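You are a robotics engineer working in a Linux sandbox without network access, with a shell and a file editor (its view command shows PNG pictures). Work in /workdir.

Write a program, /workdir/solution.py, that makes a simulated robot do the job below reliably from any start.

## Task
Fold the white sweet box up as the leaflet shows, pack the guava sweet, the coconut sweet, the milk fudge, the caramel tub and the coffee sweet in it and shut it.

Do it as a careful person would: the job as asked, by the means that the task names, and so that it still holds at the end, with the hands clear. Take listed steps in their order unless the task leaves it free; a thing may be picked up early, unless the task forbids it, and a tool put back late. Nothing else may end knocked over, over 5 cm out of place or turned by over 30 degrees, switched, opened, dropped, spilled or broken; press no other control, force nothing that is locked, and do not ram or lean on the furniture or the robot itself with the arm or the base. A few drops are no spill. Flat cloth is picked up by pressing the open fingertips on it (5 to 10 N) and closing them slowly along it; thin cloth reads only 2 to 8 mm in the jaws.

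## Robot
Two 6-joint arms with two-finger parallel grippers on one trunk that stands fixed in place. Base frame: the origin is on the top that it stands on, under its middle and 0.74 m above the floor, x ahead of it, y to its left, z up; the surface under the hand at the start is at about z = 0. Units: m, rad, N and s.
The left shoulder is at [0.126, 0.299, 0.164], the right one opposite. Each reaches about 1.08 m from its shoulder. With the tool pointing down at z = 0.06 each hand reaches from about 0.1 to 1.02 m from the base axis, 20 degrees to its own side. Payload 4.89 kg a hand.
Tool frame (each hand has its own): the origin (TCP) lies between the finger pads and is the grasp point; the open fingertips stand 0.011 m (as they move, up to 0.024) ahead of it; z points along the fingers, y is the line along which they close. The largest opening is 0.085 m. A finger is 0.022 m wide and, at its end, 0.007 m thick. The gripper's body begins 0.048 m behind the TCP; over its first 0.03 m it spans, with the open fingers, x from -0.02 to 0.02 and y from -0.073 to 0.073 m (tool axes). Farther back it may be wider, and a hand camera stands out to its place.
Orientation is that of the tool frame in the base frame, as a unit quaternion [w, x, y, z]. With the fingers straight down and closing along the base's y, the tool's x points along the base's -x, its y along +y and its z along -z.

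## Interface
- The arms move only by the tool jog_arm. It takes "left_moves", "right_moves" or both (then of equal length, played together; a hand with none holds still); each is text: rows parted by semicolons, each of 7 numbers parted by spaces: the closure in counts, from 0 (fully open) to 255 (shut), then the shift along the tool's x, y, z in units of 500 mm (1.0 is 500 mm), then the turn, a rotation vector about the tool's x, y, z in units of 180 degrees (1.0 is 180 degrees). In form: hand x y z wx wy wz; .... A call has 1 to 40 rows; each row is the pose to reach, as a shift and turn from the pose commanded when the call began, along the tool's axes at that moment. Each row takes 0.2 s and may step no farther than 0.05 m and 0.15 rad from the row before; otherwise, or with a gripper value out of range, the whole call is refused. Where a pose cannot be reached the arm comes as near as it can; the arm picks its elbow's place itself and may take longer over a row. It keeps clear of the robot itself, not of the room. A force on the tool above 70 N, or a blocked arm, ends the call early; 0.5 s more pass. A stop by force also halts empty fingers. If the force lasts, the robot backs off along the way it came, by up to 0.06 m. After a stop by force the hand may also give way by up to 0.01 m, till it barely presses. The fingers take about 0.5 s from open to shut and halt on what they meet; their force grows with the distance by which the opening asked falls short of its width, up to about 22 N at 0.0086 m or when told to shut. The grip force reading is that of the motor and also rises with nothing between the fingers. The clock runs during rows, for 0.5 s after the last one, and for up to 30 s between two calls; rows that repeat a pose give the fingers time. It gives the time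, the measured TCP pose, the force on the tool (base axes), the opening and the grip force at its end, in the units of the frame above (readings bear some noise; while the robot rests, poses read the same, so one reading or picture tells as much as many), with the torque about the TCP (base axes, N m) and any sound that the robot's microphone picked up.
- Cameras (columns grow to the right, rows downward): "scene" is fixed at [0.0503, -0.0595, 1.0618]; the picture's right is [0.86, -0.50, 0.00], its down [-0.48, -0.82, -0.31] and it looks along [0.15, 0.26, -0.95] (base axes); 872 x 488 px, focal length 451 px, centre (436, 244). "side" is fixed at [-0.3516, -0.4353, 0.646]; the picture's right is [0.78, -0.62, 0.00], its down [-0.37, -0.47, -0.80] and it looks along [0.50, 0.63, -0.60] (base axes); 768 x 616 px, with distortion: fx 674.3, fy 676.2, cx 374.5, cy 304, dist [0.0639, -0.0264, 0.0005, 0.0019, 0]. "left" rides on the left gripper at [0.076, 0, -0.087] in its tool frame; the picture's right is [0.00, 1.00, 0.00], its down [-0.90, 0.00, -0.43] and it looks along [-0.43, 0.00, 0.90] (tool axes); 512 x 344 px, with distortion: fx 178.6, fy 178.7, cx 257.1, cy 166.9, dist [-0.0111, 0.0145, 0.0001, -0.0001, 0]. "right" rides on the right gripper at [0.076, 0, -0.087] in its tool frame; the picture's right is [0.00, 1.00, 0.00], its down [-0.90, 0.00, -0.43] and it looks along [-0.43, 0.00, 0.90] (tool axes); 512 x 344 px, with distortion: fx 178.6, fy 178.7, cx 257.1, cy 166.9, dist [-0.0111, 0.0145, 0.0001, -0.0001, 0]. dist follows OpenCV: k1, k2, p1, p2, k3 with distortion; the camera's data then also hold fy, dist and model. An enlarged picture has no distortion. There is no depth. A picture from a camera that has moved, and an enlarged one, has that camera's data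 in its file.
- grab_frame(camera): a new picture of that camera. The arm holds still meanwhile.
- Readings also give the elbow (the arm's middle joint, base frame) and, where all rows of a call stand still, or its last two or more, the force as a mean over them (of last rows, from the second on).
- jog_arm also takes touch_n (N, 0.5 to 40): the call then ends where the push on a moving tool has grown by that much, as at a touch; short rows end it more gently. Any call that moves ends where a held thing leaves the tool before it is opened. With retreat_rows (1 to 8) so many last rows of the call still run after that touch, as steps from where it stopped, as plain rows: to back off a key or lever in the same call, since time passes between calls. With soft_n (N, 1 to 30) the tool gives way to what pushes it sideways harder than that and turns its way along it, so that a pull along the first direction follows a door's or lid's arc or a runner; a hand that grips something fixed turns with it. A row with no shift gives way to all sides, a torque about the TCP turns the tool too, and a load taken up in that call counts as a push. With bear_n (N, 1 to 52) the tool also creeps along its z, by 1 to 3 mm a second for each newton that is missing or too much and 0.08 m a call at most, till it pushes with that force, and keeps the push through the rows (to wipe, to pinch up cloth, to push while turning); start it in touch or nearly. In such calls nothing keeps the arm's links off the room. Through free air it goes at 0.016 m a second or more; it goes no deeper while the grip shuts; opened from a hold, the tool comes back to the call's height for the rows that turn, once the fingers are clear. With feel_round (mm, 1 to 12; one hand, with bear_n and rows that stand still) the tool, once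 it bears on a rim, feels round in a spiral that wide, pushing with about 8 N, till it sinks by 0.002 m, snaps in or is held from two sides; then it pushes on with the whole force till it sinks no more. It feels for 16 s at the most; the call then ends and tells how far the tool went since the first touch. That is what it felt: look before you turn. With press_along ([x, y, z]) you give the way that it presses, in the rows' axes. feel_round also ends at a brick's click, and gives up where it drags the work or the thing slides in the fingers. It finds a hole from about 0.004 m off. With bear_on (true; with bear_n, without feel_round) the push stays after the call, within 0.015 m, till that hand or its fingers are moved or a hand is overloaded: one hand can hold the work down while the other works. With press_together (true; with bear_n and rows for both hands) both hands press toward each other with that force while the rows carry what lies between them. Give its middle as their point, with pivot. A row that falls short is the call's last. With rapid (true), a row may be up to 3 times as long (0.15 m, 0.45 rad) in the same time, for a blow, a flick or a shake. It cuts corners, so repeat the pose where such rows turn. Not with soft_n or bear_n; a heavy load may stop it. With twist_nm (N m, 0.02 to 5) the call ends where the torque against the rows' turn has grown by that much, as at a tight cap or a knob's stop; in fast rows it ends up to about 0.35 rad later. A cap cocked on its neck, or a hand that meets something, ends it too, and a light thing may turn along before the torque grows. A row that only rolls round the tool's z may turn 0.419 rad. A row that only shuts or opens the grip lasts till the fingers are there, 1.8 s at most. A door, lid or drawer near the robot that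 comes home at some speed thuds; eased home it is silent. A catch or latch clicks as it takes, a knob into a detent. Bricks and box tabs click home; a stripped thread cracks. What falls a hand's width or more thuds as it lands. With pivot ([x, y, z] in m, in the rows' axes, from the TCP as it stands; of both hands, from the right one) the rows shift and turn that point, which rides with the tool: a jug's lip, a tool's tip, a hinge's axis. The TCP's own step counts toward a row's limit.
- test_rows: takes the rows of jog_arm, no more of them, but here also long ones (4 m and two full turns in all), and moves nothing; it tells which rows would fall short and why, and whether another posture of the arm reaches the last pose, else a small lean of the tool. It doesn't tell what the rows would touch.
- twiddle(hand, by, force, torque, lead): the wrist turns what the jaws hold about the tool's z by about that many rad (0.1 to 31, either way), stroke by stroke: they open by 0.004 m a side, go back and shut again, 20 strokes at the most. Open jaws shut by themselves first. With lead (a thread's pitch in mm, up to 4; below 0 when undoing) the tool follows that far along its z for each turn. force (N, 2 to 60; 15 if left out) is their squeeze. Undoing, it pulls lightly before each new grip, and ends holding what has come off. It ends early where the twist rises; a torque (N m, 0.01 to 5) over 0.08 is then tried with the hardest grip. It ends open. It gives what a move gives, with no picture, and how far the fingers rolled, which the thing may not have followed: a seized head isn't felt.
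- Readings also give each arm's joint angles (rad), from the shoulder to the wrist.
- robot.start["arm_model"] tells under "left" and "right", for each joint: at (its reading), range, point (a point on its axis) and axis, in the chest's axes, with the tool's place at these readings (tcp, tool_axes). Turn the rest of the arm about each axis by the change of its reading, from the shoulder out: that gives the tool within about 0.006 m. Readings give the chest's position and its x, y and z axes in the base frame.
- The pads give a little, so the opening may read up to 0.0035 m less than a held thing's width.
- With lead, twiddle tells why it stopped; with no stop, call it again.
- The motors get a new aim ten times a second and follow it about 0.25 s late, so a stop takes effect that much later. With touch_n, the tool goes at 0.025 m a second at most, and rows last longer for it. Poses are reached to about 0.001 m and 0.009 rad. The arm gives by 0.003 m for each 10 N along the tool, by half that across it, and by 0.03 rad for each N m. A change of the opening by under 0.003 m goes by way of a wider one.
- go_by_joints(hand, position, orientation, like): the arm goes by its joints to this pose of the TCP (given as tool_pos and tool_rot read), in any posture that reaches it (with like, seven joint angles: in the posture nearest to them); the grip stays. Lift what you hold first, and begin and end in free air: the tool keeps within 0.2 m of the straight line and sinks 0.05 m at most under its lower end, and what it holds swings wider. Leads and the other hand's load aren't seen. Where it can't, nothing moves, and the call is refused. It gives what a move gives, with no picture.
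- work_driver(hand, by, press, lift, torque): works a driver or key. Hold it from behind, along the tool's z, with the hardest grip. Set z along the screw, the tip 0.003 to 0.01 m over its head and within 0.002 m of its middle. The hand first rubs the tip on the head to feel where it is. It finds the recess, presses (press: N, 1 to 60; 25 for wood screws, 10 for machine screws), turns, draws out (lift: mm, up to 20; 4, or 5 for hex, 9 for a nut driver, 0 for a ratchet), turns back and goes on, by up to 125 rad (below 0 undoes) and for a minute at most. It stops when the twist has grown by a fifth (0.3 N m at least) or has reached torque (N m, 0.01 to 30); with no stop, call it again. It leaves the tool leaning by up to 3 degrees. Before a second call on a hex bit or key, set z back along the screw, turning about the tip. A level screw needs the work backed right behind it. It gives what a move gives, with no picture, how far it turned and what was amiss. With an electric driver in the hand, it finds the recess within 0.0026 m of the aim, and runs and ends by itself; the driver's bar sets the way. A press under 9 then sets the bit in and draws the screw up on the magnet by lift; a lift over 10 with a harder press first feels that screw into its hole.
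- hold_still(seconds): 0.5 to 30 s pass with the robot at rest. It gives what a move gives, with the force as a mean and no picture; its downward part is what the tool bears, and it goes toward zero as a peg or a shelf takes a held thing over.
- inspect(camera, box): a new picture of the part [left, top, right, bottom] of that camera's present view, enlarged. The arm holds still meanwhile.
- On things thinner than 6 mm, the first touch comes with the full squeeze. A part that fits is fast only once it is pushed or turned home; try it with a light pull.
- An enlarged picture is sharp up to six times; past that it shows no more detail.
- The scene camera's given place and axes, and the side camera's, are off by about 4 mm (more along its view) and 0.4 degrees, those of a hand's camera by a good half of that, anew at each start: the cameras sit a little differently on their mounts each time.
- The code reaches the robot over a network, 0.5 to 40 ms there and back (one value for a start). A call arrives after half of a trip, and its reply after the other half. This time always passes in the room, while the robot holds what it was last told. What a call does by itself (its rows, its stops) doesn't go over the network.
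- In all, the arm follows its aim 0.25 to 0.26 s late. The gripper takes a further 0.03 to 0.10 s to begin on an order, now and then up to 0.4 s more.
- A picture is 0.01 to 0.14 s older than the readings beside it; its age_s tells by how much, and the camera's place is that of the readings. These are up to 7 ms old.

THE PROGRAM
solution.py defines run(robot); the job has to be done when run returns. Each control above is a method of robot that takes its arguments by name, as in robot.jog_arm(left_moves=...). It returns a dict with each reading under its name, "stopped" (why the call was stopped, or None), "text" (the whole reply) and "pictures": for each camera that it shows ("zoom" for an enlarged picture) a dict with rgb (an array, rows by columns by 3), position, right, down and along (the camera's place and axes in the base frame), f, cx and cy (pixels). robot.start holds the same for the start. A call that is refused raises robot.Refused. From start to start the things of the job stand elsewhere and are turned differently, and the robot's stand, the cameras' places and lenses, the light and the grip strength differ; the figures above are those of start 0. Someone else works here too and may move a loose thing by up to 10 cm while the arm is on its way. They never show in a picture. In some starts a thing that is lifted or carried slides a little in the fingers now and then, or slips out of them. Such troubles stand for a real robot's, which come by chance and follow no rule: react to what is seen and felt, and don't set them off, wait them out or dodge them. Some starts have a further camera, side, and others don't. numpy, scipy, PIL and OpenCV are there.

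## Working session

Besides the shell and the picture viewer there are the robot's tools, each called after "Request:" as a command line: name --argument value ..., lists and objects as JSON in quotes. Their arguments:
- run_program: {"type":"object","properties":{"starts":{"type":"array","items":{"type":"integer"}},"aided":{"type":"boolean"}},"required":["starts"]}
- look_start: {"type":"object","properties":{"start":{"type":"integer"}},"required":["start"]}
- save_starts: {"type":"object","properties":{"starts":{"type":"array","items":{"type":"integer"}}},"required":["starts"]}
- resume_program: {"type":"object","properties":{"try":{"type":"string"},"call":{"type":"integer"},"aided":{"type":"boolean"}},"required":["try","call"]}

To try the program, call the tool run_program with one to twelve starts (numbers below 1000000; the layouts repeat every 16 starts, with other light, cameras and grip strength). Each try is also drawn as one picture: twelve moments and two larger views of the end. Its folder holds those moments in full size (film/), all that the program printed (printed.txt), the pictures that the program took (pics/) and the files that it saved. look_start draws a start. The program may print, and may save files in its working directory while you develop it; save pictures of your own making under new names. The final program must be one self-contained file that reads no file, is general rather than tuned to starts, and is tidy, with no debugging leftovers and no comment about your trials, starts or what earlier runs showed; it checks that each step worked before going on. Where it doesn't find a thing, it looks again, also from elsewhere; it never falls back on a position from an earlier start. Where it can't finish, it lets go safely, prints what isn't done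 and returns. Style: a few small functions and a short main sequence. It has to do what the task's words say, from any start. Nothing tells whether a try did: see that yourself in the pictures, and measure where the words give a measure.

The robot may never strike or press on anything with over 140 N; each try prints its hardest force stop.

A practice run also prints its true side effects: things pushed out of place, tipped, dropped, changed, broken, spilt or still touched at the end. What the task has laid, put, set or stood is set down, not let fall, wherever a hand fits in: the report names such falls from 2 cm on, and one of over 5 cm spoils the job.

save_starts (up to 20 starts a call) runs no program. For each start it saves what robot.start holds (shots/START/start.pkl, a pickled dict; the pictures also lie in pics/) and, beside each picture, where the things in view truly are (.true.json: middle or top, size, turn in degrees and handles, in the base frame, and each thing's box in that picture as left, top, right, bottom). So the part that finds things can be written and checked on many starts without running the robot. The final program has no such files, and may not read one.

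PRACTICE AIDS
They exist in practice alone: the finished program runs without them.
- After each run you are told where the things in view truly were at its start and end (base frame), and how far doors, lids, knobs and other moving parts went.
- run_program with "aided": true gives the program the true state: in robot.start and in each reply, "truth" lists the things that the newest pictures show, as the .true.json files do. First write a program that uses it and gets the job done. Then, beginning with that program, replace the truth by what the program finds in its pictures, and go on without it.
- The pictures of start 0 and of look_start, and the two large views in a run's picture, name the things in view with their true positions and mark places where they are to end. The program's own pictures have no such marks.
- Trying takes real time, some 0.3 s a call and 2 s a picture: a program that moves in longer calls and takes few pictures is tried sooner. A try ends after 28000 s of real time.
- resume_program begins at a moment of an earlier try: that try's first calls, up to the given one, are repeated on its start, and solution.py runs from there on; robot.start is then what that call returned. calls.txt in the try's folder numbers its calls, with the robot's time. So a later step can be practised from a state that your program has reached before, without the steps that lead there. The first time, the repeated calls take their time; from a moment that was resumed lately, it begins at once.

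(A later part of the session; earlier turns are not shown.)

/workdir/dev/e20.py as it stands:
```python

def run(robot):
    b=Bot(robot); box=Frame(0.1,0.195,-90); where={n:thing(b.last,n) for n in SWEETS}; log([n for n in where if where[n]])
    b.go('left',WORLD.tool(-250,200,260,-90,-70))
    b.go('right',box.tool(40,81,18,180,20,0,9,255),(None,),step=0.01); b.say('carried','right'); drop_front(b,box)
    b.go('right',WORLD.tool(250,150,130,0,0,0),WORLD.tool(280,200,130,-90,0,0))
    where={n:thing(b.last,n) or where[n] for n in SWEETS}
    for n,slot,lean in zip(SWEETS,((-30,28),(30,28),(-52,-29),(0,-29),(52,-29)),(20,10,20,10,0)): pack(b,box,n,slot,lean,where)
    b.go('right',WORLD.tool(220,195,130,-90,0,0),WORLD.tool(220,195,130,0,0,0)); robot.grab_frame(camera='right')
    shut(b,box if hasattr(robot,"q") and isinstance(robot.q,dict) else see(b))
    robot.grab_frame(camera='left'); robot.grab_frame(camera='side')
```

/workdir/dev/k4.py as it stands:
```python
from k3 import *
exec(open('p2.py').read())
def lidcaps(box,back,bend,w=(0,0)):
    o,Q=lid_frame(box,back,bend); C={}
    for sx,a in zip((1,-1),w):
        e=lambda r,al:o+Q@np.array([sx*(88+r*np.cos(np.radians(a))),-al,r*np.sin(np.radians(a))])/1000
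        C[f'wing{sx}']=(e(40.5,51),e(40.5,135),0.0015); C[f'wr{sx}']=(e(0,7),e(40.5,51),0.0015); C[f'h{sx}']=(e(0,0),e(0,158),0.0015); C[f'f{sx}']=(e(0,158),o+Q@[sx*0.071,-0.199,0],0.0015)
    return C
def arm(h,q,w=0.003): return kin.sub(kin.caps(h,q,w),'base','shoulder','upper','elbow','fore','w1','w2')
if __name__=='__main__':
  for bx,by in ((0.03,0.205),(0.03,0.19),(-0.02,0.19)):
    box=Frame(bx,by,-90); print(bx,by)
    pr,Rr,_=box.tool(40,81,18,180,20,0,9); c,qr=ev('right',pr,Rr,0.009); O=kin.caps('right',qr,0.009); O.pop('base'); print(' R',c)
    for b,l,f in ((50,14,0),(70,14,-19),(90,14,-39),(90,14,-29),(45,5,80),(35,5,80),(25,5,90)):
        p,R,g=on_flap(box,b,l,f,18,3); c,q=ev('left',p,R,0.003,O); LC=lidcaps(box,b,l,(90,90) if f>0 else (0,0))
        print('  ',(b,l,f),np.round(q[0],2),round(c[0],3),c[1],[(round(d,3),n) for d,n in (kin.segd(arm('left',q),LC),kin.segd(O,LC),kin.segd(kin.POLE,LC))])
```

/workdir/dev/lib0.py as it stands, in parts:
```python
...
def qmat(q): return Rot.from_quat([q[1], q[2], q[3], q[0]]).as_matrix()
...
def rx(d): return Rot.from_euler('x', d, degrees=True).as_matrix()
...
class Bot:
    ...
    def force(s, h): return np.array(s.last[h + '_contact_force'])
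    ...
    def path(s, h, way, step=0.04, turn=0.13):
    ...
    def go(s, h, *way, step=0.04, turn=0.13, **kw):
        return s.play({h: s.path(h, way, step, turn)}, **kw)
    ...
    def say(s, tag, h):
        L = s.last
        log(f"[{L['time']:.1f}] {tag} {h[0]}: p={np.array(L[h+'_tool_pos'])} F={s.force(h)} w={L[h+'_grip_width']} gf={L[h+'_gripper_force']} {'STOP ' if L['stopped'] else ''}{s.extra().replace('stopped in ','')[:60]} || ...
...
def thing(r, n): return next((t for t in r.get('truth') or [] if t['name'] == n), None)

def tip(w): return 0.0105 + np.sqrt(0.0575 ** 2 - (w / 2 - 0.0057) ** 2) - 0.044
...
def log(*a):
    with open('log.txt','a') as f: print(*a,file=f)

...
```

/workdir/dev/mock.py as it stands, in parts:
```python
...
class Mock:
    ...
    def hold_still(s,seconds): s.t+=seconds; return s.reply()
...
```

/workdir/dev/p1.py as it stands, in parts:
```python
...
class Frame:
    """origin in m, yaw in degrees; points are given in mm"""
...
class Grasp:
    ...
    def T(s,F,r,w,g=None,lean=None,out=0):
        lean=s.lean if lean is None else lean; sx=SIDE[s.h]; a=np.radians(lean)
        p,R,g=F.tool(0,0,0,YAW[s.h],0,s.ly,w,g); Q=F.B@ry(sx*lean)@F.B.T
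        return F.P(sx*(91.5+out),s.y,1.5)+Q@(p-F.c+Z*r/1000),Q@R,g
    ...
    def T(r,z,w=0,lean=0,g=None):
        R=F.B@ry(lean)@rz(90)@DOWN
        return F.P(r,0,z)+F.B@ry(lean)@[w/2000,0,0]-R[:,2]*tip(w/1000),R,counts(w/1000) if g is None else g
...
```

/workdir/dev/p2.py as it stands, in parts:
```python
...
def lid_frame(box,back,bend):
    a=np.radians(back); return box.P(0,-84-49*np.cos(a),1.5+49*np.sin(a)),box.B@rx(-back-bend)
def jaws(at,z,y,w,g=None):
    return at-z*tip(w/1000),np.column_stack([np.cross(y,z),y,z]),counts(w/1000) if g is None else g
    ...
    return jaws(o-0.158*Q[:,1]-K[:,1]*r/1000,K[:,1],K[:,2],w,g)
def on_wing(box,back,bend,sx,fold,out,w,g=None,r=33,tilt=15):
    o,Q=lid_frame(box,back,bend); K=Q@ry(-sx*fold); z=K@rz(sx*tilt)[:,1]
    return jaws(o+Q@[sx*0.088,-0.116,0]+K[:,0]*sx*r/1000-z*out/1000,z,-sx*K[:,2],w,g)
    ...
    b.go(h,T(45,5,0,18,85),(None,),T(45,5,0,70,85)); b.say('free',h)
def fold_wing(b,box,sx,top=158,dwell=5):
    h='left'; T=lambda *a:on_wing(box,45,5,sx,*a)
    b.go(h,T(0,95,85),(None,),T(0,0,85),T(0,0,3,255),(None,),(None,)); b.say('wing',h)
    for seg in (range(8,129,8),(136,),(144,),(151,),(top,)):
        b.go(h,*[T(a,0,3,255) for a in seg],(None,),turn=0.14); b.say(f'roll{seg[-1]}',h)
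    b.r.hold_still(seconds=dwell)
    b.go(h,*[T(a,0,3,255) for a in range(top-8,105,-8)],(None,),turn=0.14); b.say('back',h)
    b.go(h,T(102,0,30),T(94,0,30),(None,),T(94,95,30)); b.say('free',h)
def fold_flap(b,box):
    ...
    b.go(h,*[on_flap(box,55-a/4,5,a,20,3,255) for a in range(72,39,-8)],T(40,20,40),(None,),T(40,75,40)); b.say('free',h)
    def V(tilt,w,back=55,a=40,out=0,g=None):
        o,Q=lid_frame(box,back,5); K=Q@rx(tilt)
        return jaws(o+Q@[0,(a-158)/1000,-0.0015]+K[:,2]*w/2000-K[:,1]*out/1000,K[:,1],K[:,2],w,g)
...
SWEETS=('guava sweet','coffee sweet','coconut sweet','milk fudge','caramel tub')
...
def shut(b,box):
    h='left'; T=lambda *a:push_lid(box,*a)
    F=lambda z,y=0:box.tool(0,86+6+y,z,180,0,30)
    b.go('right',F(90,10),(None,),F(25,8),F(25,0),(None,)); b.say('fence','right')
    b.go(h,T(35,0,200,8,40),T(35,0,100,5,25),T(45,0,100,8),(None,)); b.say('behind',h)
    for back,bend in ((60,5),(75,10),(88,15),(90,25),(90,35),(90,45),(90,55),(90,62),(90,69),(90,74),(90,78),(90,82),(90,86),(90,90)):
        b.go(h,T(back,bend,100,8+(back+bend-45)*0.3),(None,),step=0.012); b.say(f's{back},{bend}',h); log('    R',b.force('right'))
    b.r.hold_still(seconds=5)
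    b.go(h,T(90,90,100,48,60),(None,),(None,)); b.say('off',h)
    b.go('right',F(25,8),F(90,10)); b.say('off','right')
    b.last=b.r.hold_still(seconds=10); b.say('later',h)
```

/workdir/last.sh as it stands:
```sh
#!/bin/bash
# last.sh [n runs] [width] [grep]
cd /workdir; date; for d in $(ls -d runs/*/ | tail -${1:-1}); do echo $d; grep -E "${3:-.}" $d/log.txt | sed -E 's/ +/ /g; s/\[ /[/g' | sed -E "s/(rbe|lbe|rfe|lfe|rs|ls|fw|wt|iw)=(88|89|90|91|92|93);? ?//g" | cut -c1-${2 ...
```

```bash
cd /workdir; ./last.sh 1 220
```

```text
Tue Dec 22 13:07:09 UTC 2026
runs/035_start12/
restored /workdir/runs/032_start12/states.txt
[218.2] wing l: p=[-0.1795 0.3227 0.1449] F=[-0.3 0.6 -0.4] w=0.0028 gf=33.8 || BOX [30, 195, 2] 90 t0; lf=-9; l=4
[222.1] roll128 l: p=[-0.1548 0.2582 0.1647] F=[-3. 3.8 4.9] w=0.0032 gf=33.1 || BOX [30, 195, 2] 90 t0; rlw=128; lf=-9; l=7; 
[223.1] roll136 l: p=[-0.1573 0.2551 0.1623] F=[-4. 1.4 4.4] w=0.0032 gf=33.5 || BOX [31, 195, 2] 90 t0; rlw=135; lf=-17; l=6; 
[224.0] roll144 l: p=[-0.1615 0.252 0.1594] F=[-3. 3.6 3.6] w=0.0032 gf=34.3 || BOX [31, 195, 2] 90 t0; rlw=142; lf=-28; l=6; 
[225.0] roll151 l: p=[-0.1649 0.2491 0.1573] F=[-4.2 3.7 4.2] w=0.0035 gf=34.5 || BOX [31, 195, 2] 90 t0; rlw=148; lf=-49; l=4; 
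[225.9] roll158 l: p=[-0.1694 0.247 0.1542] F=[-3.7 4.5 4.7] w=0.0042 gf=35.2 || BOX [31, 195, 3] 89 t1; rlw=151; lf=-56; l=5; 
[233.4] back l: p=[-0.1512 0.2718 0.1674] F=[-2.1 0.5 2.2] w=0.0029 gf=33.7 || BOX [31, 196, 2] 89 t0; rlw=109; lf=-30; l=5; 
[235.6] free l: p=[-0.1888 0.2762 0.2539] F=[0.4 0.4 0.1] w=0.0298 gf=0.0 || BOX [30, 195, 2] 90 t0; lf=-30; rlw=89; 
[239.9] wing l: p=[-0.1795 0.0677 0.1412] F=[-1.7 -0.1 1.4] w=0.0029 gf=33.6 || BOX [30, 195, 2] 90 t0; lf=-30; l=5
 SHORT left 0.0667 left hand out of reach, approached as far as the arm can: row 2 (row 2: the arm would meet the robot's body; short by 0.003 m and 0.07 rad)
[240.9] roll128 l: p=[-0.1733 0.0691 0.1467] F=[0. -1.1 0.4] w=0.0036 gf=33.6 left hand out of reach, approached as far as the arm can: ro || BOX [30, 195, 2] 90 t0; llw=11; lf=-30; l=5
[244.8] roll136 l: p=[-0.1566 0.1349 0.1609] F=[-1.5 -1.1 0.8] w=0.0036 gf=34.1 || BOX [30, 195, 2] 90 t0; llw=136; lf=-30; 
[245.8] roll144 l: p=[-0.1602 0.139 0.1575] F=[-2. -2.1 1. ] w=0.0036 gf=33.7 || BOX [30, 195, 2] 90 t0; llw=142; lf=-36; 
[246.7] roll151 l: p=[-0.1643 0.1412 0.155 ] F=[-1.2 -2.4 0.6] w=0.004 gf=34.4 || BOX [30, 195, 2] 90 t0; llw=147; lf=-56; 
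[247.7] roll158 l: p=[-0.1677 0.1438 0.1533] F=[-3.9 -6.1 2.6] w=0.0053 gf=36.0 || BOX [30, 195, 3] 90 t1; llw=149; lf=-58; l=-1; 
[255.2] back l: p=[-0.1488 0.1214 0.167 ] F=[-1.7 0.9 0.7] w=0.0029 gf=33.4 || BOX [30, 195, 2] 90 t0; llw=110; lf=-31; l=2; 
[257.3] free l: p=[-0.1871 0.1127 0.2509] F=[-0.4 0.1 0.1] w=0.03 gf=0.0 || BOX [30, 195, 2] 90 t0; lf=-31; llw=88; 
[262.3] flap l: p=[-0.2303 0.1968 0.1722] F=[-0.5 0. -0.6] w=0.0027 gf=33.0 || BOX [30, 195, 2] 90 t0; lf=-28; l=3; rlw=89
[266.4] bent l: p=[-0.1912 0.1954 0.1704] F=[-2.3 0.7 2.9] w=0.0027 gf=33.1 || BOX [31, 195, 2] 90 t0; lf=79; l=4; rlw=89
[272.3] free l: p=[-0.1902 0.195 0.2548] F=[0. -0.6 -0.3] w=0.0401 gf=0.0 || BOX [30, 195, 2] 90 t0; lf=41; 
[276.5] behind l: p=[-0.1508 0.1976 0.1868] F=[0.6 0.5 -0.5] w=0.0848 gf=0.0 || BOX [30, 195, 2] 90 t0; lf=41; l=4; rlw=89
[277.6] v73 l: p=[-0.1557 0.1975 0.181 ] F=[-2.2 1.3 1.4] w=0.0736 gf=1.6 || BOX [30, 195, 2] 90 t0; lf=45; l=4; rlw=89
[279.1] v66 l: p=[-0.1504 0.1957 0.1794] F=[-1.2 0.9 1. ] w=0.068 gf=5.6 STOP row 4 (left hand): the held thing left the tool; the command || BOX [30, 195, 2] 90 t0; lf=44; l=-1; rlw=89
[281.0] v57 l: p=[-0.1482 0.1949 0.1781] F=[-3.4 1.1 2.5] w=0.059 gf=8.2 || BOX [31, 194, 2] 90 t0; lf=63; l=-6; rlw=89; 
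[282.4] v45 l: p=[-0.1454 0.194 0.1742] F=[-3.9 1.4 -0.7] w=0.0493 gf=21.4 || BOX [31, 194, 2] 90 t0; lf=85; l=-14; rlw=89; llw=88
[283.7] v33 l: p=[-0.1433 0.1945 0.1714] F=[-2.8 1. -0.1] w=0.0418 gf=38.3 || BOX [31, 195, 2] 90 t0; lf=100; l=-12; rlw=89; llw=88
[284.9] v18 l: p=[-0.147 0.1944 0.1674] F=[-1.2 0.7 0.2] w=0.0424 gf=37.3 || BOX [30, 195, 2] 90 t0; lf=106; l=-7; rlw=89; llw=88
[286.0] v8 l: p=[-0.1506 0.1946 0.165 ] F=[-1.8 0.9 -0.4] w=0.0424 gf=35.9 || BOX [30, 195, 3] 90 t0; lf=107; l=-7; rlw=89; llw=88
[290.1] free l: p=[-0.1832 0.196 0.2256] F=[-0.3 0. 0.9] w=0.07 gf=0.1 || BOX [30, 195, 2] 90 t0; lf=61; l=-5; rlw=89
```

```bash
cd /workdir; python3 - <<'E'
s=open('dev/p2.py').read()
s=s.replace("r=33,tilt=15","r=36,tilt=10").replace("top=158,dwell=5","top=158,dwell=12")
a=s.index("    def V(tilt,w,back=55"); e=s.index("SWEETS=")
s=s[:a]+'''    def V(fold,tilt,more=0,back=50,out=0,r=30):
        o,Q=lid_frame(box,back,3); K=Q@rx(tilt); t,c=np.radians([tilt,tilt+fold])
        a=-r*np.cos(c)/np.cos(t); w=a*np.sin(t)+r*np.sin(c)+3
        return jaws(o+Q@[0,(a-158)/1000,-0.0015]+K[:,2]*w/2000-K[:,1]*out/1000,K[:,1],K[:,2],(w+more)/1)
    b.go(h,V(90,5,50,45,out=100),V(50,57,35,45,out=60),V(50,57,35,45,out=25),V(50,57,35,45),(None,)); b.say('behind',h)
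    for fold,tilt in ((50,57),(65,47),(80,38),(95,30),(110,22),(125,15),(140,9),(155,4),(170,0)):
        b.go(h,V(fold,tilt),(None,),(None,)); b.say(f'v{fold}',h)
    b.r.hold_still(seconds=3)
    b.go(h,V(170,0,25),V(170,5,60),(None,),V(170,5,70,48,out=70)); b.say('free',h)
'''+s[e:]
a=s.index("    for back,bend in ((60,5)"); e=s.index("    b.r.hold_still(seconds=5)\n    b.go(h,T(90,90,100,48,60)")
s=s[:a]+'''    for back,bend in ((60,5),(75,10),(88,15),(90,25),(90,35),(90,41),(90,47),(90,55),(90,62),(90,69),(90,74),(90,78),(90,82),(90,86),(90,90)):
        b.go(h,T(back,bend,100,8+(back+bend-45)*0.3),(None,),step=0.012); b.say(f's{back},{bend}',h); log('    R',b.force('right'))
        if np.linalg.norm(b.force(h))>20: return
'''+s[e:]
open('dev/p2.py','w').write(s)
e=open('dev/e20.py').read().replace("b=Bot(robot); box=Frame(0.1","b=Bot(robot); box=Frame(0.03,0.195,-90); fold_wing(b,box,-1); fold_wing(b,box,1); fold_flap(b,box)\n    box=Frame(0.1").replace("where={n:thing(b.last,n) for n in SWEETS}; log([n for n in where if where[n]])","where={n:thing(b.last,n) or thing(robot.start,n) for n in SWEETS}")
open('dev/e22.py','w').write(e)
E
cat dev/lib0.py dev/p1.py dev/p2.py dev/e22.py > solution.py; cd dev; python3 mock.py 033_start12:215.4 2>&1 | tail -40
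```

```text
TIGHT 70 (0.031, 'w1/base', 'left', 0, ((0.098), (0.199), (0.085))) ['run:348', 'shut:332', 'go:61']
TIGHT 71 (0.026, 'w1/base', 'left', 0, ((0.1), (0.199), (0.079))) ['run:348', 'shut:332', 'go:61']
TIGHT 72 (0.021, 'w1/base', 'left', 0, ((0.101), (0.199), (0.072))) ['run:348', 'shut:332', 'go:61']
start 033_start12:215.4 time 190 calls 74
```

Request:
resume_program --try "033_start12" --call 99 --aided true

```text
start 12: the program ran to its end; ended at 417 s after 83 calls; force stops 0; side effects: none; picture: runs/036_start12/film.png
truly, at the start (base frame, m): white sweet box middle [0.085, 0.176, 0.002], turned -179.0 degrees; guava sweet middle [0.299, 0.297, 0.018], turned -86.0 degrees; white sweet box inside top [0.085, 0.175, 0.003], turned -179.0 degrees; coconut sweet middle [0.299, 0.207, 0.018], turned -90.0 degrees; milk fudge middle [0.298, 0.117, 0.018], turned -96.0 degrees; caramel tub middle [0.298, 0.027, 0.018], turned -90.0 degrees; coffee sweet middle [0.298, -0.063, 0.018], turned -87.0 degrees; sweet box leaflet middle [0.513, 0.045, 0.133], turned -73.0 degrees; yellow face cloth middle [0.356, 0.613, 0.02], its own corners [[0.258, 0.627, 0.003], [0.335, 0.555, 0.003], [0.529, 0.632, 0.003], [0.325, 0.723, 0.005]], 34% lying open; sweets board middle [0.298, 0.117, 0.005], turned -90.0 degrees; white sweet box left front ear middle [0.2, 0.288, 0.002], turned to -0.0 degrees (shut 90.0, open 0.0); white sweet box left back ear middle [0.203, 0.07, 0.002], turned to 0.0 degrees (shut 90.0, open 0.0); white sweet box left lid wing middle [0.195, -0.037, 0.002], turned to 0.0 degrees (shut 90.0, open 0.0)
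truly, at the end (base frame, m): white sweet box middle [0.103, 0.194, 0.002], turned 90.0 degrees; guava sweet middle [0.132, 0.225, 0.012], turned -92.0 degrees; white sweet box inside top [0.101, 0.194, 0.003], turned 90.0 degrees; coconut sweet middle [0.069, 0.245, 0.012], turned -90.0 degrees; milk fudge middle [0.072, 0.198, 0.012], turned -90.0 degrees; caramel tub middle [0.07, 0.14, 0.012], turned -90.0 degrees; coffee sweet middle [0.131, 0.166, 0.012], turned -86.0 degrees; white sweet box wall top middle [0.184, 0.194, 0.051], turned to 87.3 degrees (shut 90.0, open 0.0); white sweet box front wall middle [0.187, 0.194, 0.026], turned to 89.4 degrees (shut 90.0, open 0.0); white sweet box inner wall middle [0.18, 0.194, 0.027], turned to 91.9 degrees (shut 90.0, open 0.0); white sweet box right front ear middle [0.183, 0.256, 0.026], turned to 89.6 degrees (shut 90.0, open 0.0); white sweet box right side middle [0.102, 0.285, 0.026], turned to 90.2 degrees (shut 90.0, open 0.0); white sweet box left side middle [0.103, 0.102, 0.026], turned to 90.4 degrees (shut 90.0, open 0.0); white sweet box right back ear middle [0.022, 0.257, 0.026], turned to 91.5 degrees (shut 90.0, open 0.0); white sweet box left back ear middle [0.023, 0.13, 0.026], turned to 91.6 degrees (shut 90.0, open 0.0); sweets board middle [0.298, 0.117, 0.005], turned -90.0 degrees
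truly, parts that move: white sweet box left front ear turns from 90 (shut) to 0 (open) degrees: -0 at the start, -0 to 90 on the way, 89.6 at the end; white sweet box left back ear turns from 90 (shut) to 0 (open) degrees: 0 at the start, 0 to 93 on the way, 91.6 at the end; white sweet box left lid wing turns from 90 (shut) to 0 (open) degrees: 0 at the start, 0 to 148.7 on the way, 88.8 at the end; white sweet box wall top turns from 90 (shut) to 0 (open) degrees: 87.9 at the start, 87.2 to 87.9 on the way, 87.3 at the end; white sweet box inner wall turns from 90 (shut) to 0 (open) degrees: 92.7 at the start, 91.8 to 92.8 on the way, 91.9 at the end; white sweet box front wall turns from 90 (shut) to 0 (open) degrees: 89.5 at the start, 89.4 to 90.5 on the way, 89.4 at the end; white sweet box lid flap turns from 90 (shut) to 0 (open) degrees: -8.7 at the start, -62.8 to 136.5 on the way, 136.5 at the end; white sweet box left side turns from 90 (shut) to 0 (open) degrees: 90.2 at the start, 90.1 to 90.4 on the way, 90.4 at the end
```

```bash
cd /workdir; ./last.sh 1 220 | grep -vE "\] (grip|above|down|up) "
```

```text
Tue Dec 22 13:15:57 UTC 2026
runs/036_start12/
restored /workdir/runs/032_start12/states.txt
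[218.2] wing l: p=[-0.1799 0.3233 0.1453] F=[-0.3 0.7 0. ] w=0.0028 gf=33.8 || BOX [30, 195, 2] 90 t0; lf=-9; l=2
[222.1] roll128 l: p=[-0.1542 0.2578 0.1656] F=[-3.2 1.7 3.9] w=0.003 gf=33.6 || BOX [30, 195, 2] 90 t0; rlw=128; lf=-9; l=7; 
[223.1] roll136 l: p=[-0.1572 0.2541 0.163 ] F=[-2.4 0.5 5.3] w=0.003 gf=33.4 || BOX [30, 195, 2] 90 t0; rlw=135; lf=-21; l=7; 
[224.0] roll144 l: p=[-0.1612 0.2512 0.1601] F=[-3.6 3.4 3.1] w=0.003 gf=33.7 || BOX [31, 195, 2] 90 t0; rlw=141; lf=-30; l=5; 
[225.0] roll151 l: p=[-0.1642 0.2487 0.1577] F=[-4.1 2.3 3.5] w=0.0035 gf=34.1 || BOX [31, 195, 2] 89 t0; rlw=147; lf=-49; l=3; 
[225.9] roll158 l: p=[-0.1681 0.2462 0.155 ] F=[-3.2 4.6 3.8] w=0.0042 gf=34.3 || BOX [31, 195, 2] 90 t0; rlw=153; lf=-61; l=4; 
[240.4] back l: p=[-0.1504 0.2707 0.1686] F=[-2.5 -0.3 3.7] w=0.0027 gf=34.0 || BOX [31, 196, 2] 89 t0; rlw=110; lf=-34; l=5; 
[242.6] free l: p=[-0.1953 0.2769 0.2507] F=[0.5 -0.9 -1.2] w=0.0297 gf=0.0 || BOX [30, 195, 2] 90 t0; lf=-34; rlw=91; 
[246.9] wing l: p=[-0.1799 0.0672 0.1414] F=[0.5 0.2 -0.1] w=0.0027 gf=33.8 || BOX [30, 195, 2] 90 t0; lf=-34; l=5
[251.0] roll128 l: p=[-0.1543 0.132 0.1629] F=[-0.2 0.4 1.2] w=0.0033 gf=33.1 || BOX [29, 195, 2] 90 t0; llw=127; lf=-34; l=5; 
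[251.9] roll136 l: p=[-0.1573 0.1369 0.1603] F=[0.4 -0.6 0.7] w=0.0033 gf=33.9 || BOX [30, 195, 2] 90 t0; llw=135; lf=-34; l=5; 
[252.9] roll144 l: p=[-0.1618 0.1399 0.1574] F=[-1.7 -0.4 1.5] w=0.0033 gf=33.9 || BOX [30, 195, 2] 90 t0; llw=141; lf=-46; l=5; 
[253.8] roll151 l: p=[-0.1655 0.1424 0.155 ] F=[-0.5 -1.9 -0.3] w=0.0041 gf=34.4 || BOX [30, 195, 2] 90 t0; llw=146; lf=-60; l=4; 
[254.9] roll158 l: p=[-0.1682 0.1443 0.1531] F=[-3.3 -3.3 2.5] w=0.0057 gf=35.9 || BOX [30, 195, 2] 90 t0; llw=149; lf=-63; 
[269.4] back l: p=[-0.15 0.121 0.1671] F=[-0.9 0.5 1.3] w=0.0028 gf=33.6 || BOX [30, 195, 2] 90 t0; llw=110; lf=-35; l=3; 
[271.5] free l: p=[-0.1958 0.1118 0.2481] F=[0.3 0.3 -0.5] w=0.0301 gf=0.0 || BOX [30, 195, 2] 90 t0; lf=-35; llw=89; 
[276.4] flap l: p=[-0.2319 0.1971 0.172 ] F=[-1.7 0.5 2.3] w=0.0027 gf=33.7 || BOX [30, 195, 2] 90 t0; lf=-28; l=3; rlw=91
[280.6] bent l: p=[-0.1922 0.1956 0.1699] F=[-2.7 -0.5 1.9] w=0.0034 gf=33.3 || BOX [30, 195, 2] 90 t0; lf=80; l=4; rlw=91
[286.5] free l: p=[-0.1911 0.1957 0.2552] F=[0. 0.1 -0.4] w=0.0402 gf=0.1 || BOX [30, 195, 2] 90 t0; lf=44; 
[290.4] behind l: p=[-0.2013 0.1973 0.1603] F=[0.3 -0.1 0.4] w=0.0805 gf=0.1 || BOX [30, 195, 2] 90 t0; lf=44; l=3; rlw=91
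[292.1] v50 l: p=[-0.198 0.1961 0.1733] F=[-8.5 2.6 9.7] w=0.0488 gf=18.9 || BOX [33, 194, 2] 90 t0; lf=40; l=-22; rlw=91
[294.0] v65 l: p=[-0.194 0.1959 0.1752] F=[-6.3 1.9 6.1] w=0.0464 gf=15.4 || BOX [33, 194, 2] 90 t0; lf=52; l=-31; rlw=91
[295.3] v80 l: p=[-0.1898 0.1949 0.1765] F=[-6.5 1.8 5.8] w=0.0451 gf=21.1 || BOX [32, 194, 2] 90 t0; lf=63; l=-34; rlw=91
[296.7] v95 l: p=[-0.1859 0.1954 0.175 ] F=[-4.4 2.4 3.8] w=0.0444 gf=33.4 || BOX [32, 194, 2] 90 t0; lf=74; l=-40; rlw=91
[298.5] v110 l: p=[-0.183 0.1948 0.1741] F=[-4.3 2.2 3.9] w=0.0434 gf=37.7 || BOX [32, 194, 2] 90 t0; lf=83; l=-42; rlw=91
[299.7] v125 l: p=[-0.1792 0.195 0.1721] F=[-4.8 0.2 4.4] w=0.0423 gf=35.0 || BOX [31, 194, 2] 90 t0; lf=91; l=-47; rlw=91
[300.8] v140 l: p=[-0.1773 0.1952 0.1691] F=[-3.5 0.1 5. ] w=0.042 gf=34.1 || BOX [31, 194, 2] 90 t0; lf=99; l=-50; rlw=91
[302.0] v155 l: p=[-0.1771 0.1952 0.1666] F=[-4.7 1.6 4.7] w=0.042 gf=33.0 || BOX [31, 194, 2] 90 t0; lf=105; l=-50; rlw=91
[303.1] v170 l: p=[-0.177 0.1955 0.1643] F=[-5.3 0.9 5.2] w=0.042 gf=33.3 || BOX [31, 194, 2] 90 t0; lf=110; l=-51; rlw=91
[308.2] free l: p=[-0.2217 0.1942 0.199 ] F=[0.6 0.5 -0.1] w=0.0789 gf=0.1 || BOX [30, 195, 2] 90 t0; lf=63; 
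[311.7] carried r: p=[0.1833 0.1466 0.0446] F=[-0.3 0.6 0. ] w=0.0096 gf=38.9 || BOX [102, 194, 2] 90 t0; 
[313.1] let go r: p=[0.1833 0.1488 0.1055] F=[-0.1 -0.6 -0.8] w=0.0366 gf=0.0 || BOX [103, 194, 2] 90 t0; wt=87; 
 SHORT right 0.0044 
[378.8] fence r: p=[0.2075 0.1944 0.0481] F=[-0.1 0.5 0.4] w=0.0 gf=28.9 || BOX [103, 194, 2] 90 t0; wt=87; 
[381.6] behind l: p=[-0.1138 0.1933 0.1066] F=[-2.1 -0.1 1.1] w=0.0 gf=31.5 || BOX [104, 194, 2] 90 t0; wt=87; lf=136; l=-37; rlw=91; llw=89
[383.3] s60,5 l: p=[-0.0749 0.1947 0.1369] F=[-0.1 0. -0.1] w=0.0 gf=31.3 || BOX [103, 194, 2] 90 t0; wt=87; l=-32; rlw=91; llw=89
 R [0.1 0.4 -0.2]
[385.1] s75,10 l: p=[-0.0282 0.1938 0.1552] F=[-0.6 0.2 -0.5] w=0.0 gf=31.2 || BOX [103, 194, 2] 90 t0; wt=87; bw=32
 R [0.5 0.3 0. ]
[386.6] s88,15 l: p=[0.0151 0.1957 0.1562] F=[-0.2 0.3 0.7] w=0.0 gf=31.6 || BOX [103, 194, 2] 90 t0; wt=87; bw=32
 R [0.3 0.5 0.1]
[387.8] s90,25 l: p=[0.0385 0.1943 0.152 ] F=[0.7 -0.5 -0.7] w=0.0 gf=31.6 || BOX [103, 194, 2] 90 t0; wt=87; 
 R [0.5 -0.1 -0.3]
[388.9] s90,35 l: p=[0.0546 0.195 0.1454] F=[-0.7 0.6 -0.2] w=0.0 gf=31.5 || BOX [103, 194, 2] 90 t0; wt=87; 
 R [-0.3 -0.5 -0.9]
[389.9] s90,41 l: p=[0.0625 0.1954 0.1401] F=[0.4 0.3 -0.9] w=0.0 gf=31.7 || BOX [103, 194, 2] 90 t0; wt=87; 
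 R [0. 0.1 -0.1]
[390.8] s90,47 l: p=[0.0709 0.1948 0.1339] F=[-0.7 -0.1 1. ] w=0.0 gf=31.0 || BOX [103, 194, 2] 90 t0; wt=87; bw=32
 R [0.1 -0.3 0.4]
[392.0] s90,55 l: p=[0.0802 0.194 0.1239] F=[0.2 -0.7 0.5] w=0.0 gf=31.2 || BOX [103, 194, 2] 90 t0; wt=87; 
 R [-0.1 0.3 -0.3]
[392.9] s90,62 l: p=[0.0877 0.1935 0.1149] F=[-0.8 0.7 0.2] w=0.0 gf=31.3 || BOX [103, 194, 2] 90 t0; wt=87; 
 R [0.1 0.1 0.6]
[393.9] s90,69 l: p=[0.0938 0.194 0.1053] F=[0. 0.2 -0.3] w=0.0 gf=32.2 || BOX [103, 194, 2] 90 t0; wt=87; 
 R [-0.2 0.6 -0.2]
[394.8] s90,74 l: p=[0.0958 0.1941 0.0981] F=[0.3 0.7 0.1] w=0.0 gf=31.6 || BOX [103, 194, 2] 90 t0; wt=87; 
 R [-0.5 0.2 -0.1]
[395.8] s90,78 l: p=[0.098 0.1951 0.092 ] F=[0.8 0.1 0.1] w=0.0 gf=31.9 || BOX [103, 194, 2] 90 t0; wt=87; 
 R [-0.2 0. 0.7]
[396.7] s90,82 l: p=[0.1001 0.1956 0.0861] F=[0.8 0.3 0.3] w=0.0 gf=31.3 || BOX [103, 194, 2] 90 t0; wt=87; 
 R [0.1 -0.3 -0.2]
 SHORT left 0.0064 left hand out of reach, approached as far as the arm can: row 1 (row 1: the arm would meet the robot's body; short by 0.006 m and 0.017 rad)
[397.5] s90,86 l: p=[0.101 0.1952 0.0852] F=[0.5 1.4 -0.3] w=0.0 gf=31.0 left hand out of reach, approached as far as the arm can: ro || BOX [103, 194, 2] 90 t0; wt=87; 
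 R [-0.4 0.7 -0.1]
 SHORT left 0.013 left hand out of reach, approached as far as the arm can: row 1 (row 1: the arm would meet the robot's body; short by 0.007 m and 0.017 rad)
[398.2] s90,90 l: p=[0.1008 0.1952 0.0852] F=[0. -0.6 -1. ] w=0.0 gf=31.2 left hand out of reach, approached as far as the arm can: ro || BOX [103, 194, 2] 90 t0; wt=87; 
 R [0.4 -0.9 -0.1]
[405.1] off l: p=[0.1015 0.194 0.1309] F=[-0.7 0.1 -0.7] w=0.0 gf=31.0 || BOX [103, 194, 2] 90 t0; wt=87; 
[406.3] off r: p=[0.2183 0.1926 0.1129] F=[-0.3 0.5 0.2] w=0.0 gf=28.8 || BOX [103, 194, 2] 90 t0; wt=87; 
[416.8] later l: p=[0.1015 0.1939 0.1309] F=[0.6 0.1 -0.3] w=0.0 gf=31.6 || BOX [103, 194, 2] 90 t0; wt=87; 
```

```bash
cd /workdir; cat > dev/side.py <<'E'
"""side view (world x,z) of lid, flap and fingers from states.txt: side.py run t0 t1 [hand]"""
import sys; sys.path.insert(0,'/workdir/dev')
from tools import *
from PIL import ImageDraw
def draw(S,hands,x0=-0.27,z1=0.25,k=1300,W=330,H=330):
    im=Image.new('RGB',(W,H),'white'); d=ImageDraw.Draw(im); px=lambda p:(float((p[0]-x0)*k),float((z1-p[2])*k))
    T={t['name'][16:]:t for t in S.get('truth') or [] if t['name'].startswith('white sweet box')}
    bx=T['']['centre'][0] if '' in T else 0.03; h0=np.array([bx-0.084,0,0.0015]); txt=''
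    if 'lid' in T:
        l=T['lid']['now']; c=np.array(T['lid']['centre']); u=lambda a:np.array([-np.cos(np.radians(a)),0,np.sin(np.radians(a))])
        bw=min(np.arange(-5,95,0.25),key=lambda a:np.linalg.norm((h0+0.049*u(a)+0.079*u(a+l)-c)[[0,2]]))
        h1=h0+0.049*u(bw); h2=h1+0.158*u(bw+l); f=T['lid flap']['now'] if 'lid flap' in T else 0; h3=h2+0.041*u(bw+l+f)
        d.line([px(h0+[0.168,0,0.05]),px(h0+[0.168,0,0]),px(h0),px(h1),px(h2),px(h3)],fill='black',width=4); txt=f'bw{bw:.0f} l{l:.0f} f{f:.0f}'
    for h in hands:
        p=np.array(S[h+'_tool_pos']); R=qmat(S[h+'_tool_rot']); w=S[h+'_grip_width']; t=p+R[:,2]*tip(w)
        for s in (-1,1):
            y=R[:,1]*s; d.polygon([px(t+y*w/2),px(t+y*(w/2+0.007)),px(t+y*(w/2+0.013)-R[:,2]*0.037),px(t+y*w/2-R[:,2]*0.037)],outline='red' if h=='left' else 'blue')
        txt+=f"\n{h[0]} F={np.array(S[h+'_contact_force'])} w={w}"
    d.text((3,3),f"{S['time']} "+txt,fill='blue'); return im
if __name__=='__main__':
    d=glob.glob(f'/workdir/runs/{sys.argv[1]}*')[0]; S=[json.loads(l) for l in open(d+'/states.txt')]
    S=[s for s in S if float(sys.argv[2])<=s['time']<=float(sys.argv[3])]; kw=eval('dict(%s)'%sys.argv[5]) if len(sys.argv)>5 else {}
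    ims=[draw(s,(sys.argv[4] if len(sys.argv)>4 else 'left').split(','),**kw) for s in S]; W,H=ims[0].size
    M=Image.new('RGB',(W*5,H*((len(ims)+4)//5)),'white')
    for i,m in enumerate(ims): M.paste(m,(i%5*W,i//5*H))
    M.save(f'/workdir/pics/side{sys.argv[1]}.png')
E
python3 dev/side.py 036 290 304; python3 dev/side.py 033 286 297;  python3 -c "
from PIL import Image
a=Image.open('pics/side036.png'); b=Image.open('pics/side033.png'); M=Image.new('RGB',(a.size[0],a.size[1]+b.size[1])); M.paste(a,(0,0)); M.paste(b,(0,a.size[1])); M.save('pics/s.png')"
```

```text
(no output)
```

View /workdir/pics/s.png

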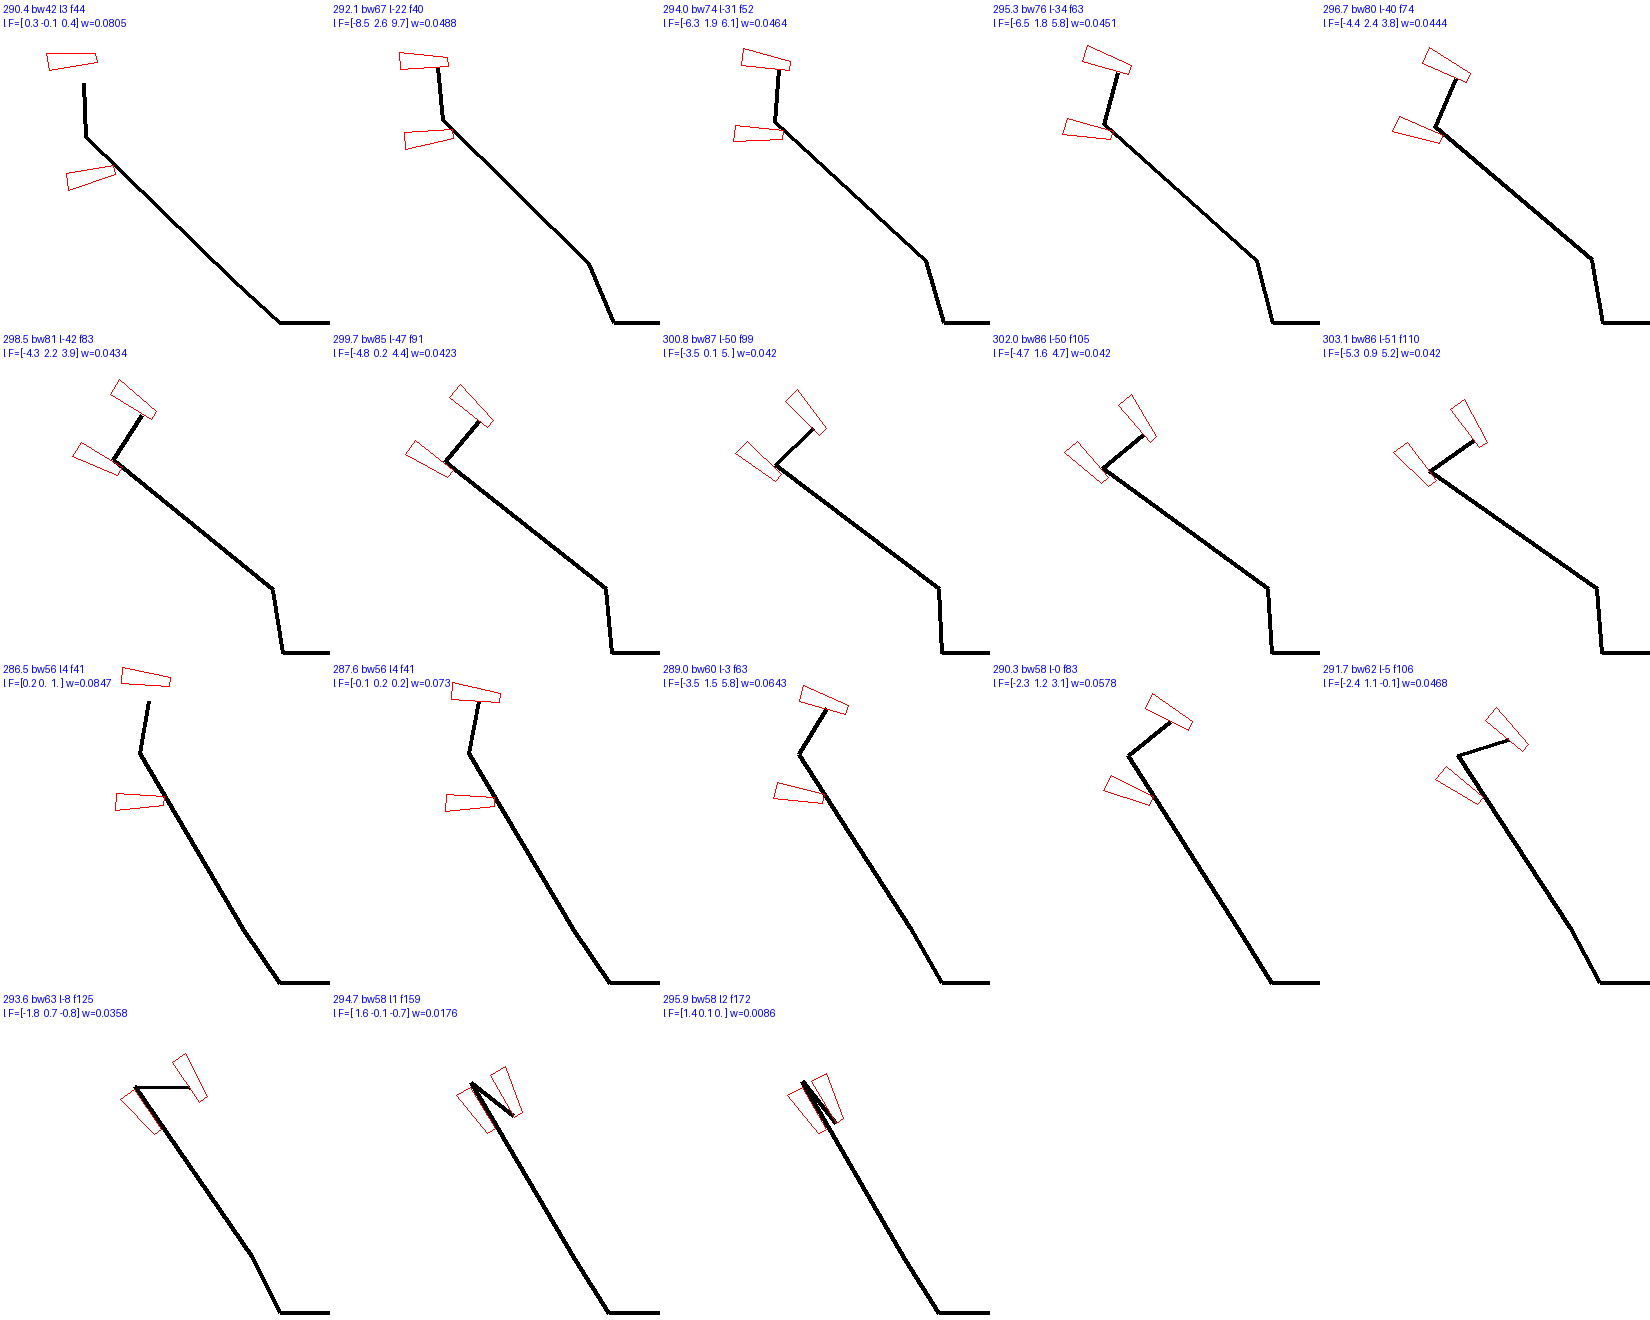

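```bash
cd /workdir/dev; cat kin.py k2.py k5.py
```

```text
import numpy as np
from lib0 import rx,ry,rz,DOWN,tip,unit,Z
M=np.diag([1.,-1,1])
LO=np.array([-2.967,-1.658,0.035,-1.152,-2.967,-3.054]); HI=np.array([2.967,1.955,2.862,4.765,2.967,3.054])
BASE=np.array([0.06,-0.42,0.164])
def Rx(a): c,s=np.cos(a),np.sin(a); return np.array([[1,0,0],[0,c,-s],[0,s,c]])
def Ry(a): c,s=np.cos(a),np.sin(a); return np.array([[c,0,s],[0,1,0],[-s,0,c]])
def Rz(a): c,s=np.cos(a),np.sin(a); return np.array([[c,-s,0],[s,c,0],[0,0,1]])
def fk(h,q):
    A=Rz(q[0]); n=A[:,1]; S=BASE+0.138*n
    d1=A@[np.sin(q[1]),0,np.cos(q[1])]; d2=A@[np.sin(q[1]+q[2]),0,np.cos(q[1]+q[2])]
    E=S+0.425*d1-0.131*n; W1=E+0.392*d2; W2=W1+0.127*n
    P=A@Ry(q[1]+q[2]-q[3]); W=W2+0.1*P[:,0]
    R=P@Rx(-(q[4]-np.pi/2))@Rz(-q[5])@DOWN
    pts=dict(B=BASE,S=S,E=E,W1=W1,W2=W2,W=W,n=n,d1=d1,d2=d2,a=P[:,0],p=W+0.242*R[:,2])
    if h=='left': pts={k:M@v for k,v in pts.items()}; R=M@R@M
    pts['R']=R; return pts
def ik(h,p,R,flip=False):
    p=np.asarray(p,float)
    if h=='left': p=M@p; R=M@R@M
    W=p-0.242*R[:,2]-BASE; r=np.hypot(W[0],W[1])
    if r<0.1345: return None
    q1=np.arctan2(W[1],W[0])-np.arcsin(0.134/r)
    A=Rz(q1); Q=A.T@R@DOWN     # Ry(pitch) Rx(b) Rz(-q6)
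    z=Q[:,2]; b=-np.arcsin(np.clip(z[1],-1,1)); pitch=np.arctan2(z[0],z[2])
    if flip: b=np.pi-b; pitch+=np.pi
    q5=(np.pi/2-b+np.pi)%(2*np.pi)-np.pi
    T=(Ry(pitch)@Rx(b)).T@Q; q6=-np.arctan2(T[1,0],T[0,0])
    w=A.T@W-0.1*Ry(pitch)[:,0]; d2=w[0]**2+w[2]**2
    c=(d2-0.425**2-0.392**2)/(2*0.425*0.392)
    if abs(c)>1: return None
    q3=np.arccos(c); q2=np.arctan2(w[0],w[2])-np.arctan2(0.392*np.sin(q3),0.425+0.392*c)
    q4=(q2+q3-pitch-1.8+np.pi)%(2*np.pi)-np.pi+1.8
    return np.array([(q1+np.pi)%(2*np.pi)-np.pi,q2,q3,q4,q5,q6])
def caps(h,q,w=0.03):
    k=fk(h,q); n=k['n']; R=k['R']; p=k['p']; t=lambda *v:p+R@np.array(v)
    C={'base':(k['B']-[0,0,0.12],k['B']+[0,0,0.02],0.068),
       'shoulder':(k['S']-0.10*n,k['S']+0.02*n,0.062),
       'upper':(k['S'],k['S']+0.4*k['d1'],0.05),
       'elbow':(k['E']+0.02*n,k['E']+0.14*n,0.058),
       'fore':(k['E'],k['W1'],0.04),
       'w1':(k['W1']-0.02*n,k['W1']+0.12*n,0.041),
       'w2':(k['W2']-0.01*k['a'],k['W2']+0.11*k['a'],0.041),
       'w3':(k['W']-0.02*R[:,2],t(0,0,-0.10),0.041),
       'cam':(t(0.04,0,-0.11),t(0.08,0,-0.10),0.026),
       'palm':(t(0,-0.040-0.12*w,-0.065),t(0,0.040+0.12*w,-0.065),0.024),
       'knuck':(t(0,-w/2-0.015,-0.035),t(0,w/2+0.015,-0.035),0.017),
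       'f1':(t(0,-w/2-.003,-0.02),t(0,-w/2-.003,tip(w)-0.01),0.011),'f2':(t(0,w/2+.003,-0.02),t(0,w/2+.003,tip(w)-0.01),0.011)}
    return C
POLE={'foot':(np.array([0,0,0.]),np.array([0,0,0.03]),0.052),'bracket':(np.array([-0.085,0,0.088]),np.array([0.04,0,0.088]),0.032),'tube':(np.array([0,0,0.1]),np.array([-0.2,0,0.94]),0.021)}
def segd(A,B):
    """min distances between two capsule sets"""
    p1=np.array([c[0] for c in A.values()])[:,None]; d1=np.array([c[1] for c in A.values()])[:,None]-p1
    p2=np.array([c[0] for c in B.values()])[None]; d2=np.array([c[1] for c in B.values()])[None]-p2
    r=p1-p2; a=(d1*d1).sum(-1); e=(d2*d2).sum(-1); f=(d2*r).sum(-1); c=(d1*r).sum(-1); b=(d1*d2).sum(-1)
    s=np.clip((b*f-c*e)/np.maximum(a*e-b*b,1e-12),0,1); t=np.clip((b*s+f)/e,0,1); s=np.clip((b*t-c)/a,0,1)
    D=np.linalg.norm(r+d1*s[...,None]-d2*t[...,None],axis=-1)-np.array([c[2] for c in A.values()])[:,None]-np.array([c[2] for c in B.values()])[None]
    i,j=np.unravel_index(D.argmin(),D.shape); return D[i,j],list(A)[i]+'/'+list(B)[j]
def sub(C,*k): return {n:C[n] for n in k}
HAND=('w3','cam','palm','knuck','f1','f2')
def clear(h,q,w=0.03,other=None,extra=None):
    if q is None: return -1,'noik'
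    m=np.minimum(q-LO,HI-q)
    if m.min()<0: return -0.5,'J%d'%(m.argmin()+1)
    C=caps(h,q,w)
    d,n=segd(C,POLE)
    out=[(d+0.03,n),segd(sub(C,'w1','w2',*HAND),sub(C,'base','shoulder','upper')),segd(sub(C,'cam','palm','knuck','f1','f2'),sub(C,'fore')),segd(sub(C,'cam','knuck','f1','f2'),sub(C,'w1'))]
    lo=min(((min(C[n][0][2],C[n][1][2])-C[n][2]+0.03),n+'/table') for n in ('w1','w2','w3','cam','palm')); out.append(lo)
    if other is not None: d,n=segd(C,other); out.append((d,n+'(o)'))
    if extra is not None: out.append(segd(C,extra))
    return min(out)
def q6(j): return np.array([j[0],j[1],j[3],j[4],j[5],j[6]])
def q7(q): return [float(v) for v in (q[0],q[1],0,q[2],q[3],q[4],q[5])]
import sys; sys.path.insert(0,'/workdir/dev')
import importlib.util
exec(open('lib0.py').read()); exec(open('p1.py').read())
import kin
def chk(h,p,R,w,other=None):
    q=kin.ik(h,p,R)
    if q is None: return 'noik'
    C=kin.caps(h,q,w); m=np.minimum(q-kin.LO,kin.HI-q)
    d,n=kin.segd(C,kin.POLE)
    out=[(d+0.03,n),kin.segd(kin.sub(C,'w1','w2',*kin.HAND),kin.sub(C,'base','shoulder','upper')),kin.segd(kin.sub(C,'cam','palm','knuck','f1','f2'),kin.sub(C,'fore')),kin.segd(kin.sub(C,'cam','knuck','f1','f2'),kin.sub(C,'w1'))]
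    if other is not None: out.append(kin.segd(C,other))
    c=min(out); return f"{c[0]:.3f} {c[1]:14s} lim{m.argmin()+1}:{m.min():.2f} q={np.round(q,2)}"
def lid(box,b,l):
    o=box.P(0,-84-49*np.cos(np.radians(b)),1.5+49*np.sin(np.radians(b))); return o,box.B@rx(-(b+l))
if __name__=='__main__':
  for bx in (0.03,-0.02):
    box=Frame(bx,0.21,-90)
    pr,Rr,_=box.tool(0,81,25,0,0,0,9); qr=kin.ik('right',pr,Rr); print('R',chk('right',pr,Rr,0.009)); O=kin.caps('right',qr,0.009)
    for sg in (1,-1):
        print('flap sg',sg)
        for b,l,f in ((0,0,0),(20,10,0),(45,15,0),(70,15,0),(90,10,0),(90,20,0),(45,0,45),(45,0,90),(30,0,90),(20,0,120),(0,0,130)):
            o,Q=lid(box,b,l); hinge=o+Q@[0,-0.158,0]; Qf=Q@rx(-f); d=-Qf[:,1]
            R=np.column_stack([sg*Qf[:,0],np.cross(-d,sg*Qf[:,0]),-d]); p=hinge+d*(0.016+0.024)
            print((b,l,f),np.round(p,3),chk('left',p,R,0.003,O))
    for sx in (1,-1):
      for sg in (1,-1):
       for b in (20,45):
        print('wing',sx,'sg',sg,'b',b)
        for t in (0,50,100,150):
            o,Q=lid(box,b,0); hinge=o+Q@[sx*0.088,-0.118,0]; Qw=Q@ry(-sx*t); d=-Q[:,1]; e=sx*Qw[:,0]
            R=np.column_stack([sg*e,np.cross(-d,sg*e),-d]); p=hinge+e*0.025+d*0.024
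            print('  ',t,np.round(p,3),chk('left',p,R,0.003,O))
from k4 import *
pl,Rl,_=WORLD.tool(-330,205,150,-90,-70); c,ql=ev('left',pl,Rl,0.0); OL=kin.caps('left',ql,0.0); print('park',c)
f=lambda c:f"{c[0]:.3f} {c[1]:14s}"
print('pick')
for x,y in ((255,468),(255,378),(330,300),(255,288),(260,-316),(355,500),(200,520),(330,-100)):
    print(x,y,[ (l,f(ev('right',*WORLD.tool(x,y,16,-90,0,-l,70)[:2],0.07,OL)[0]),f(ev('right',*WORLD.tool(x,y,100,-90,0,-l,70)[:2],0.07,OL)[0])) for l in (0,15,30)])
for bx in (0.06,0.085,0.1):
  box=Frame(bx,0.195,-90); print('place',bx)
  for x,y in ((30,28),(-30,28),(52,-29),(0,-29),(-52,-29)):
    P=box.P(x,y,0)*1000
    print(x,y,[ (l,f(min(ev('right',*WORLD.tool(P[0],P[1],z,-90,0,-l,55)[:2],0.055,OL)[0] for z in (10,50,90)))) for l in (0,10,20,30)])
```

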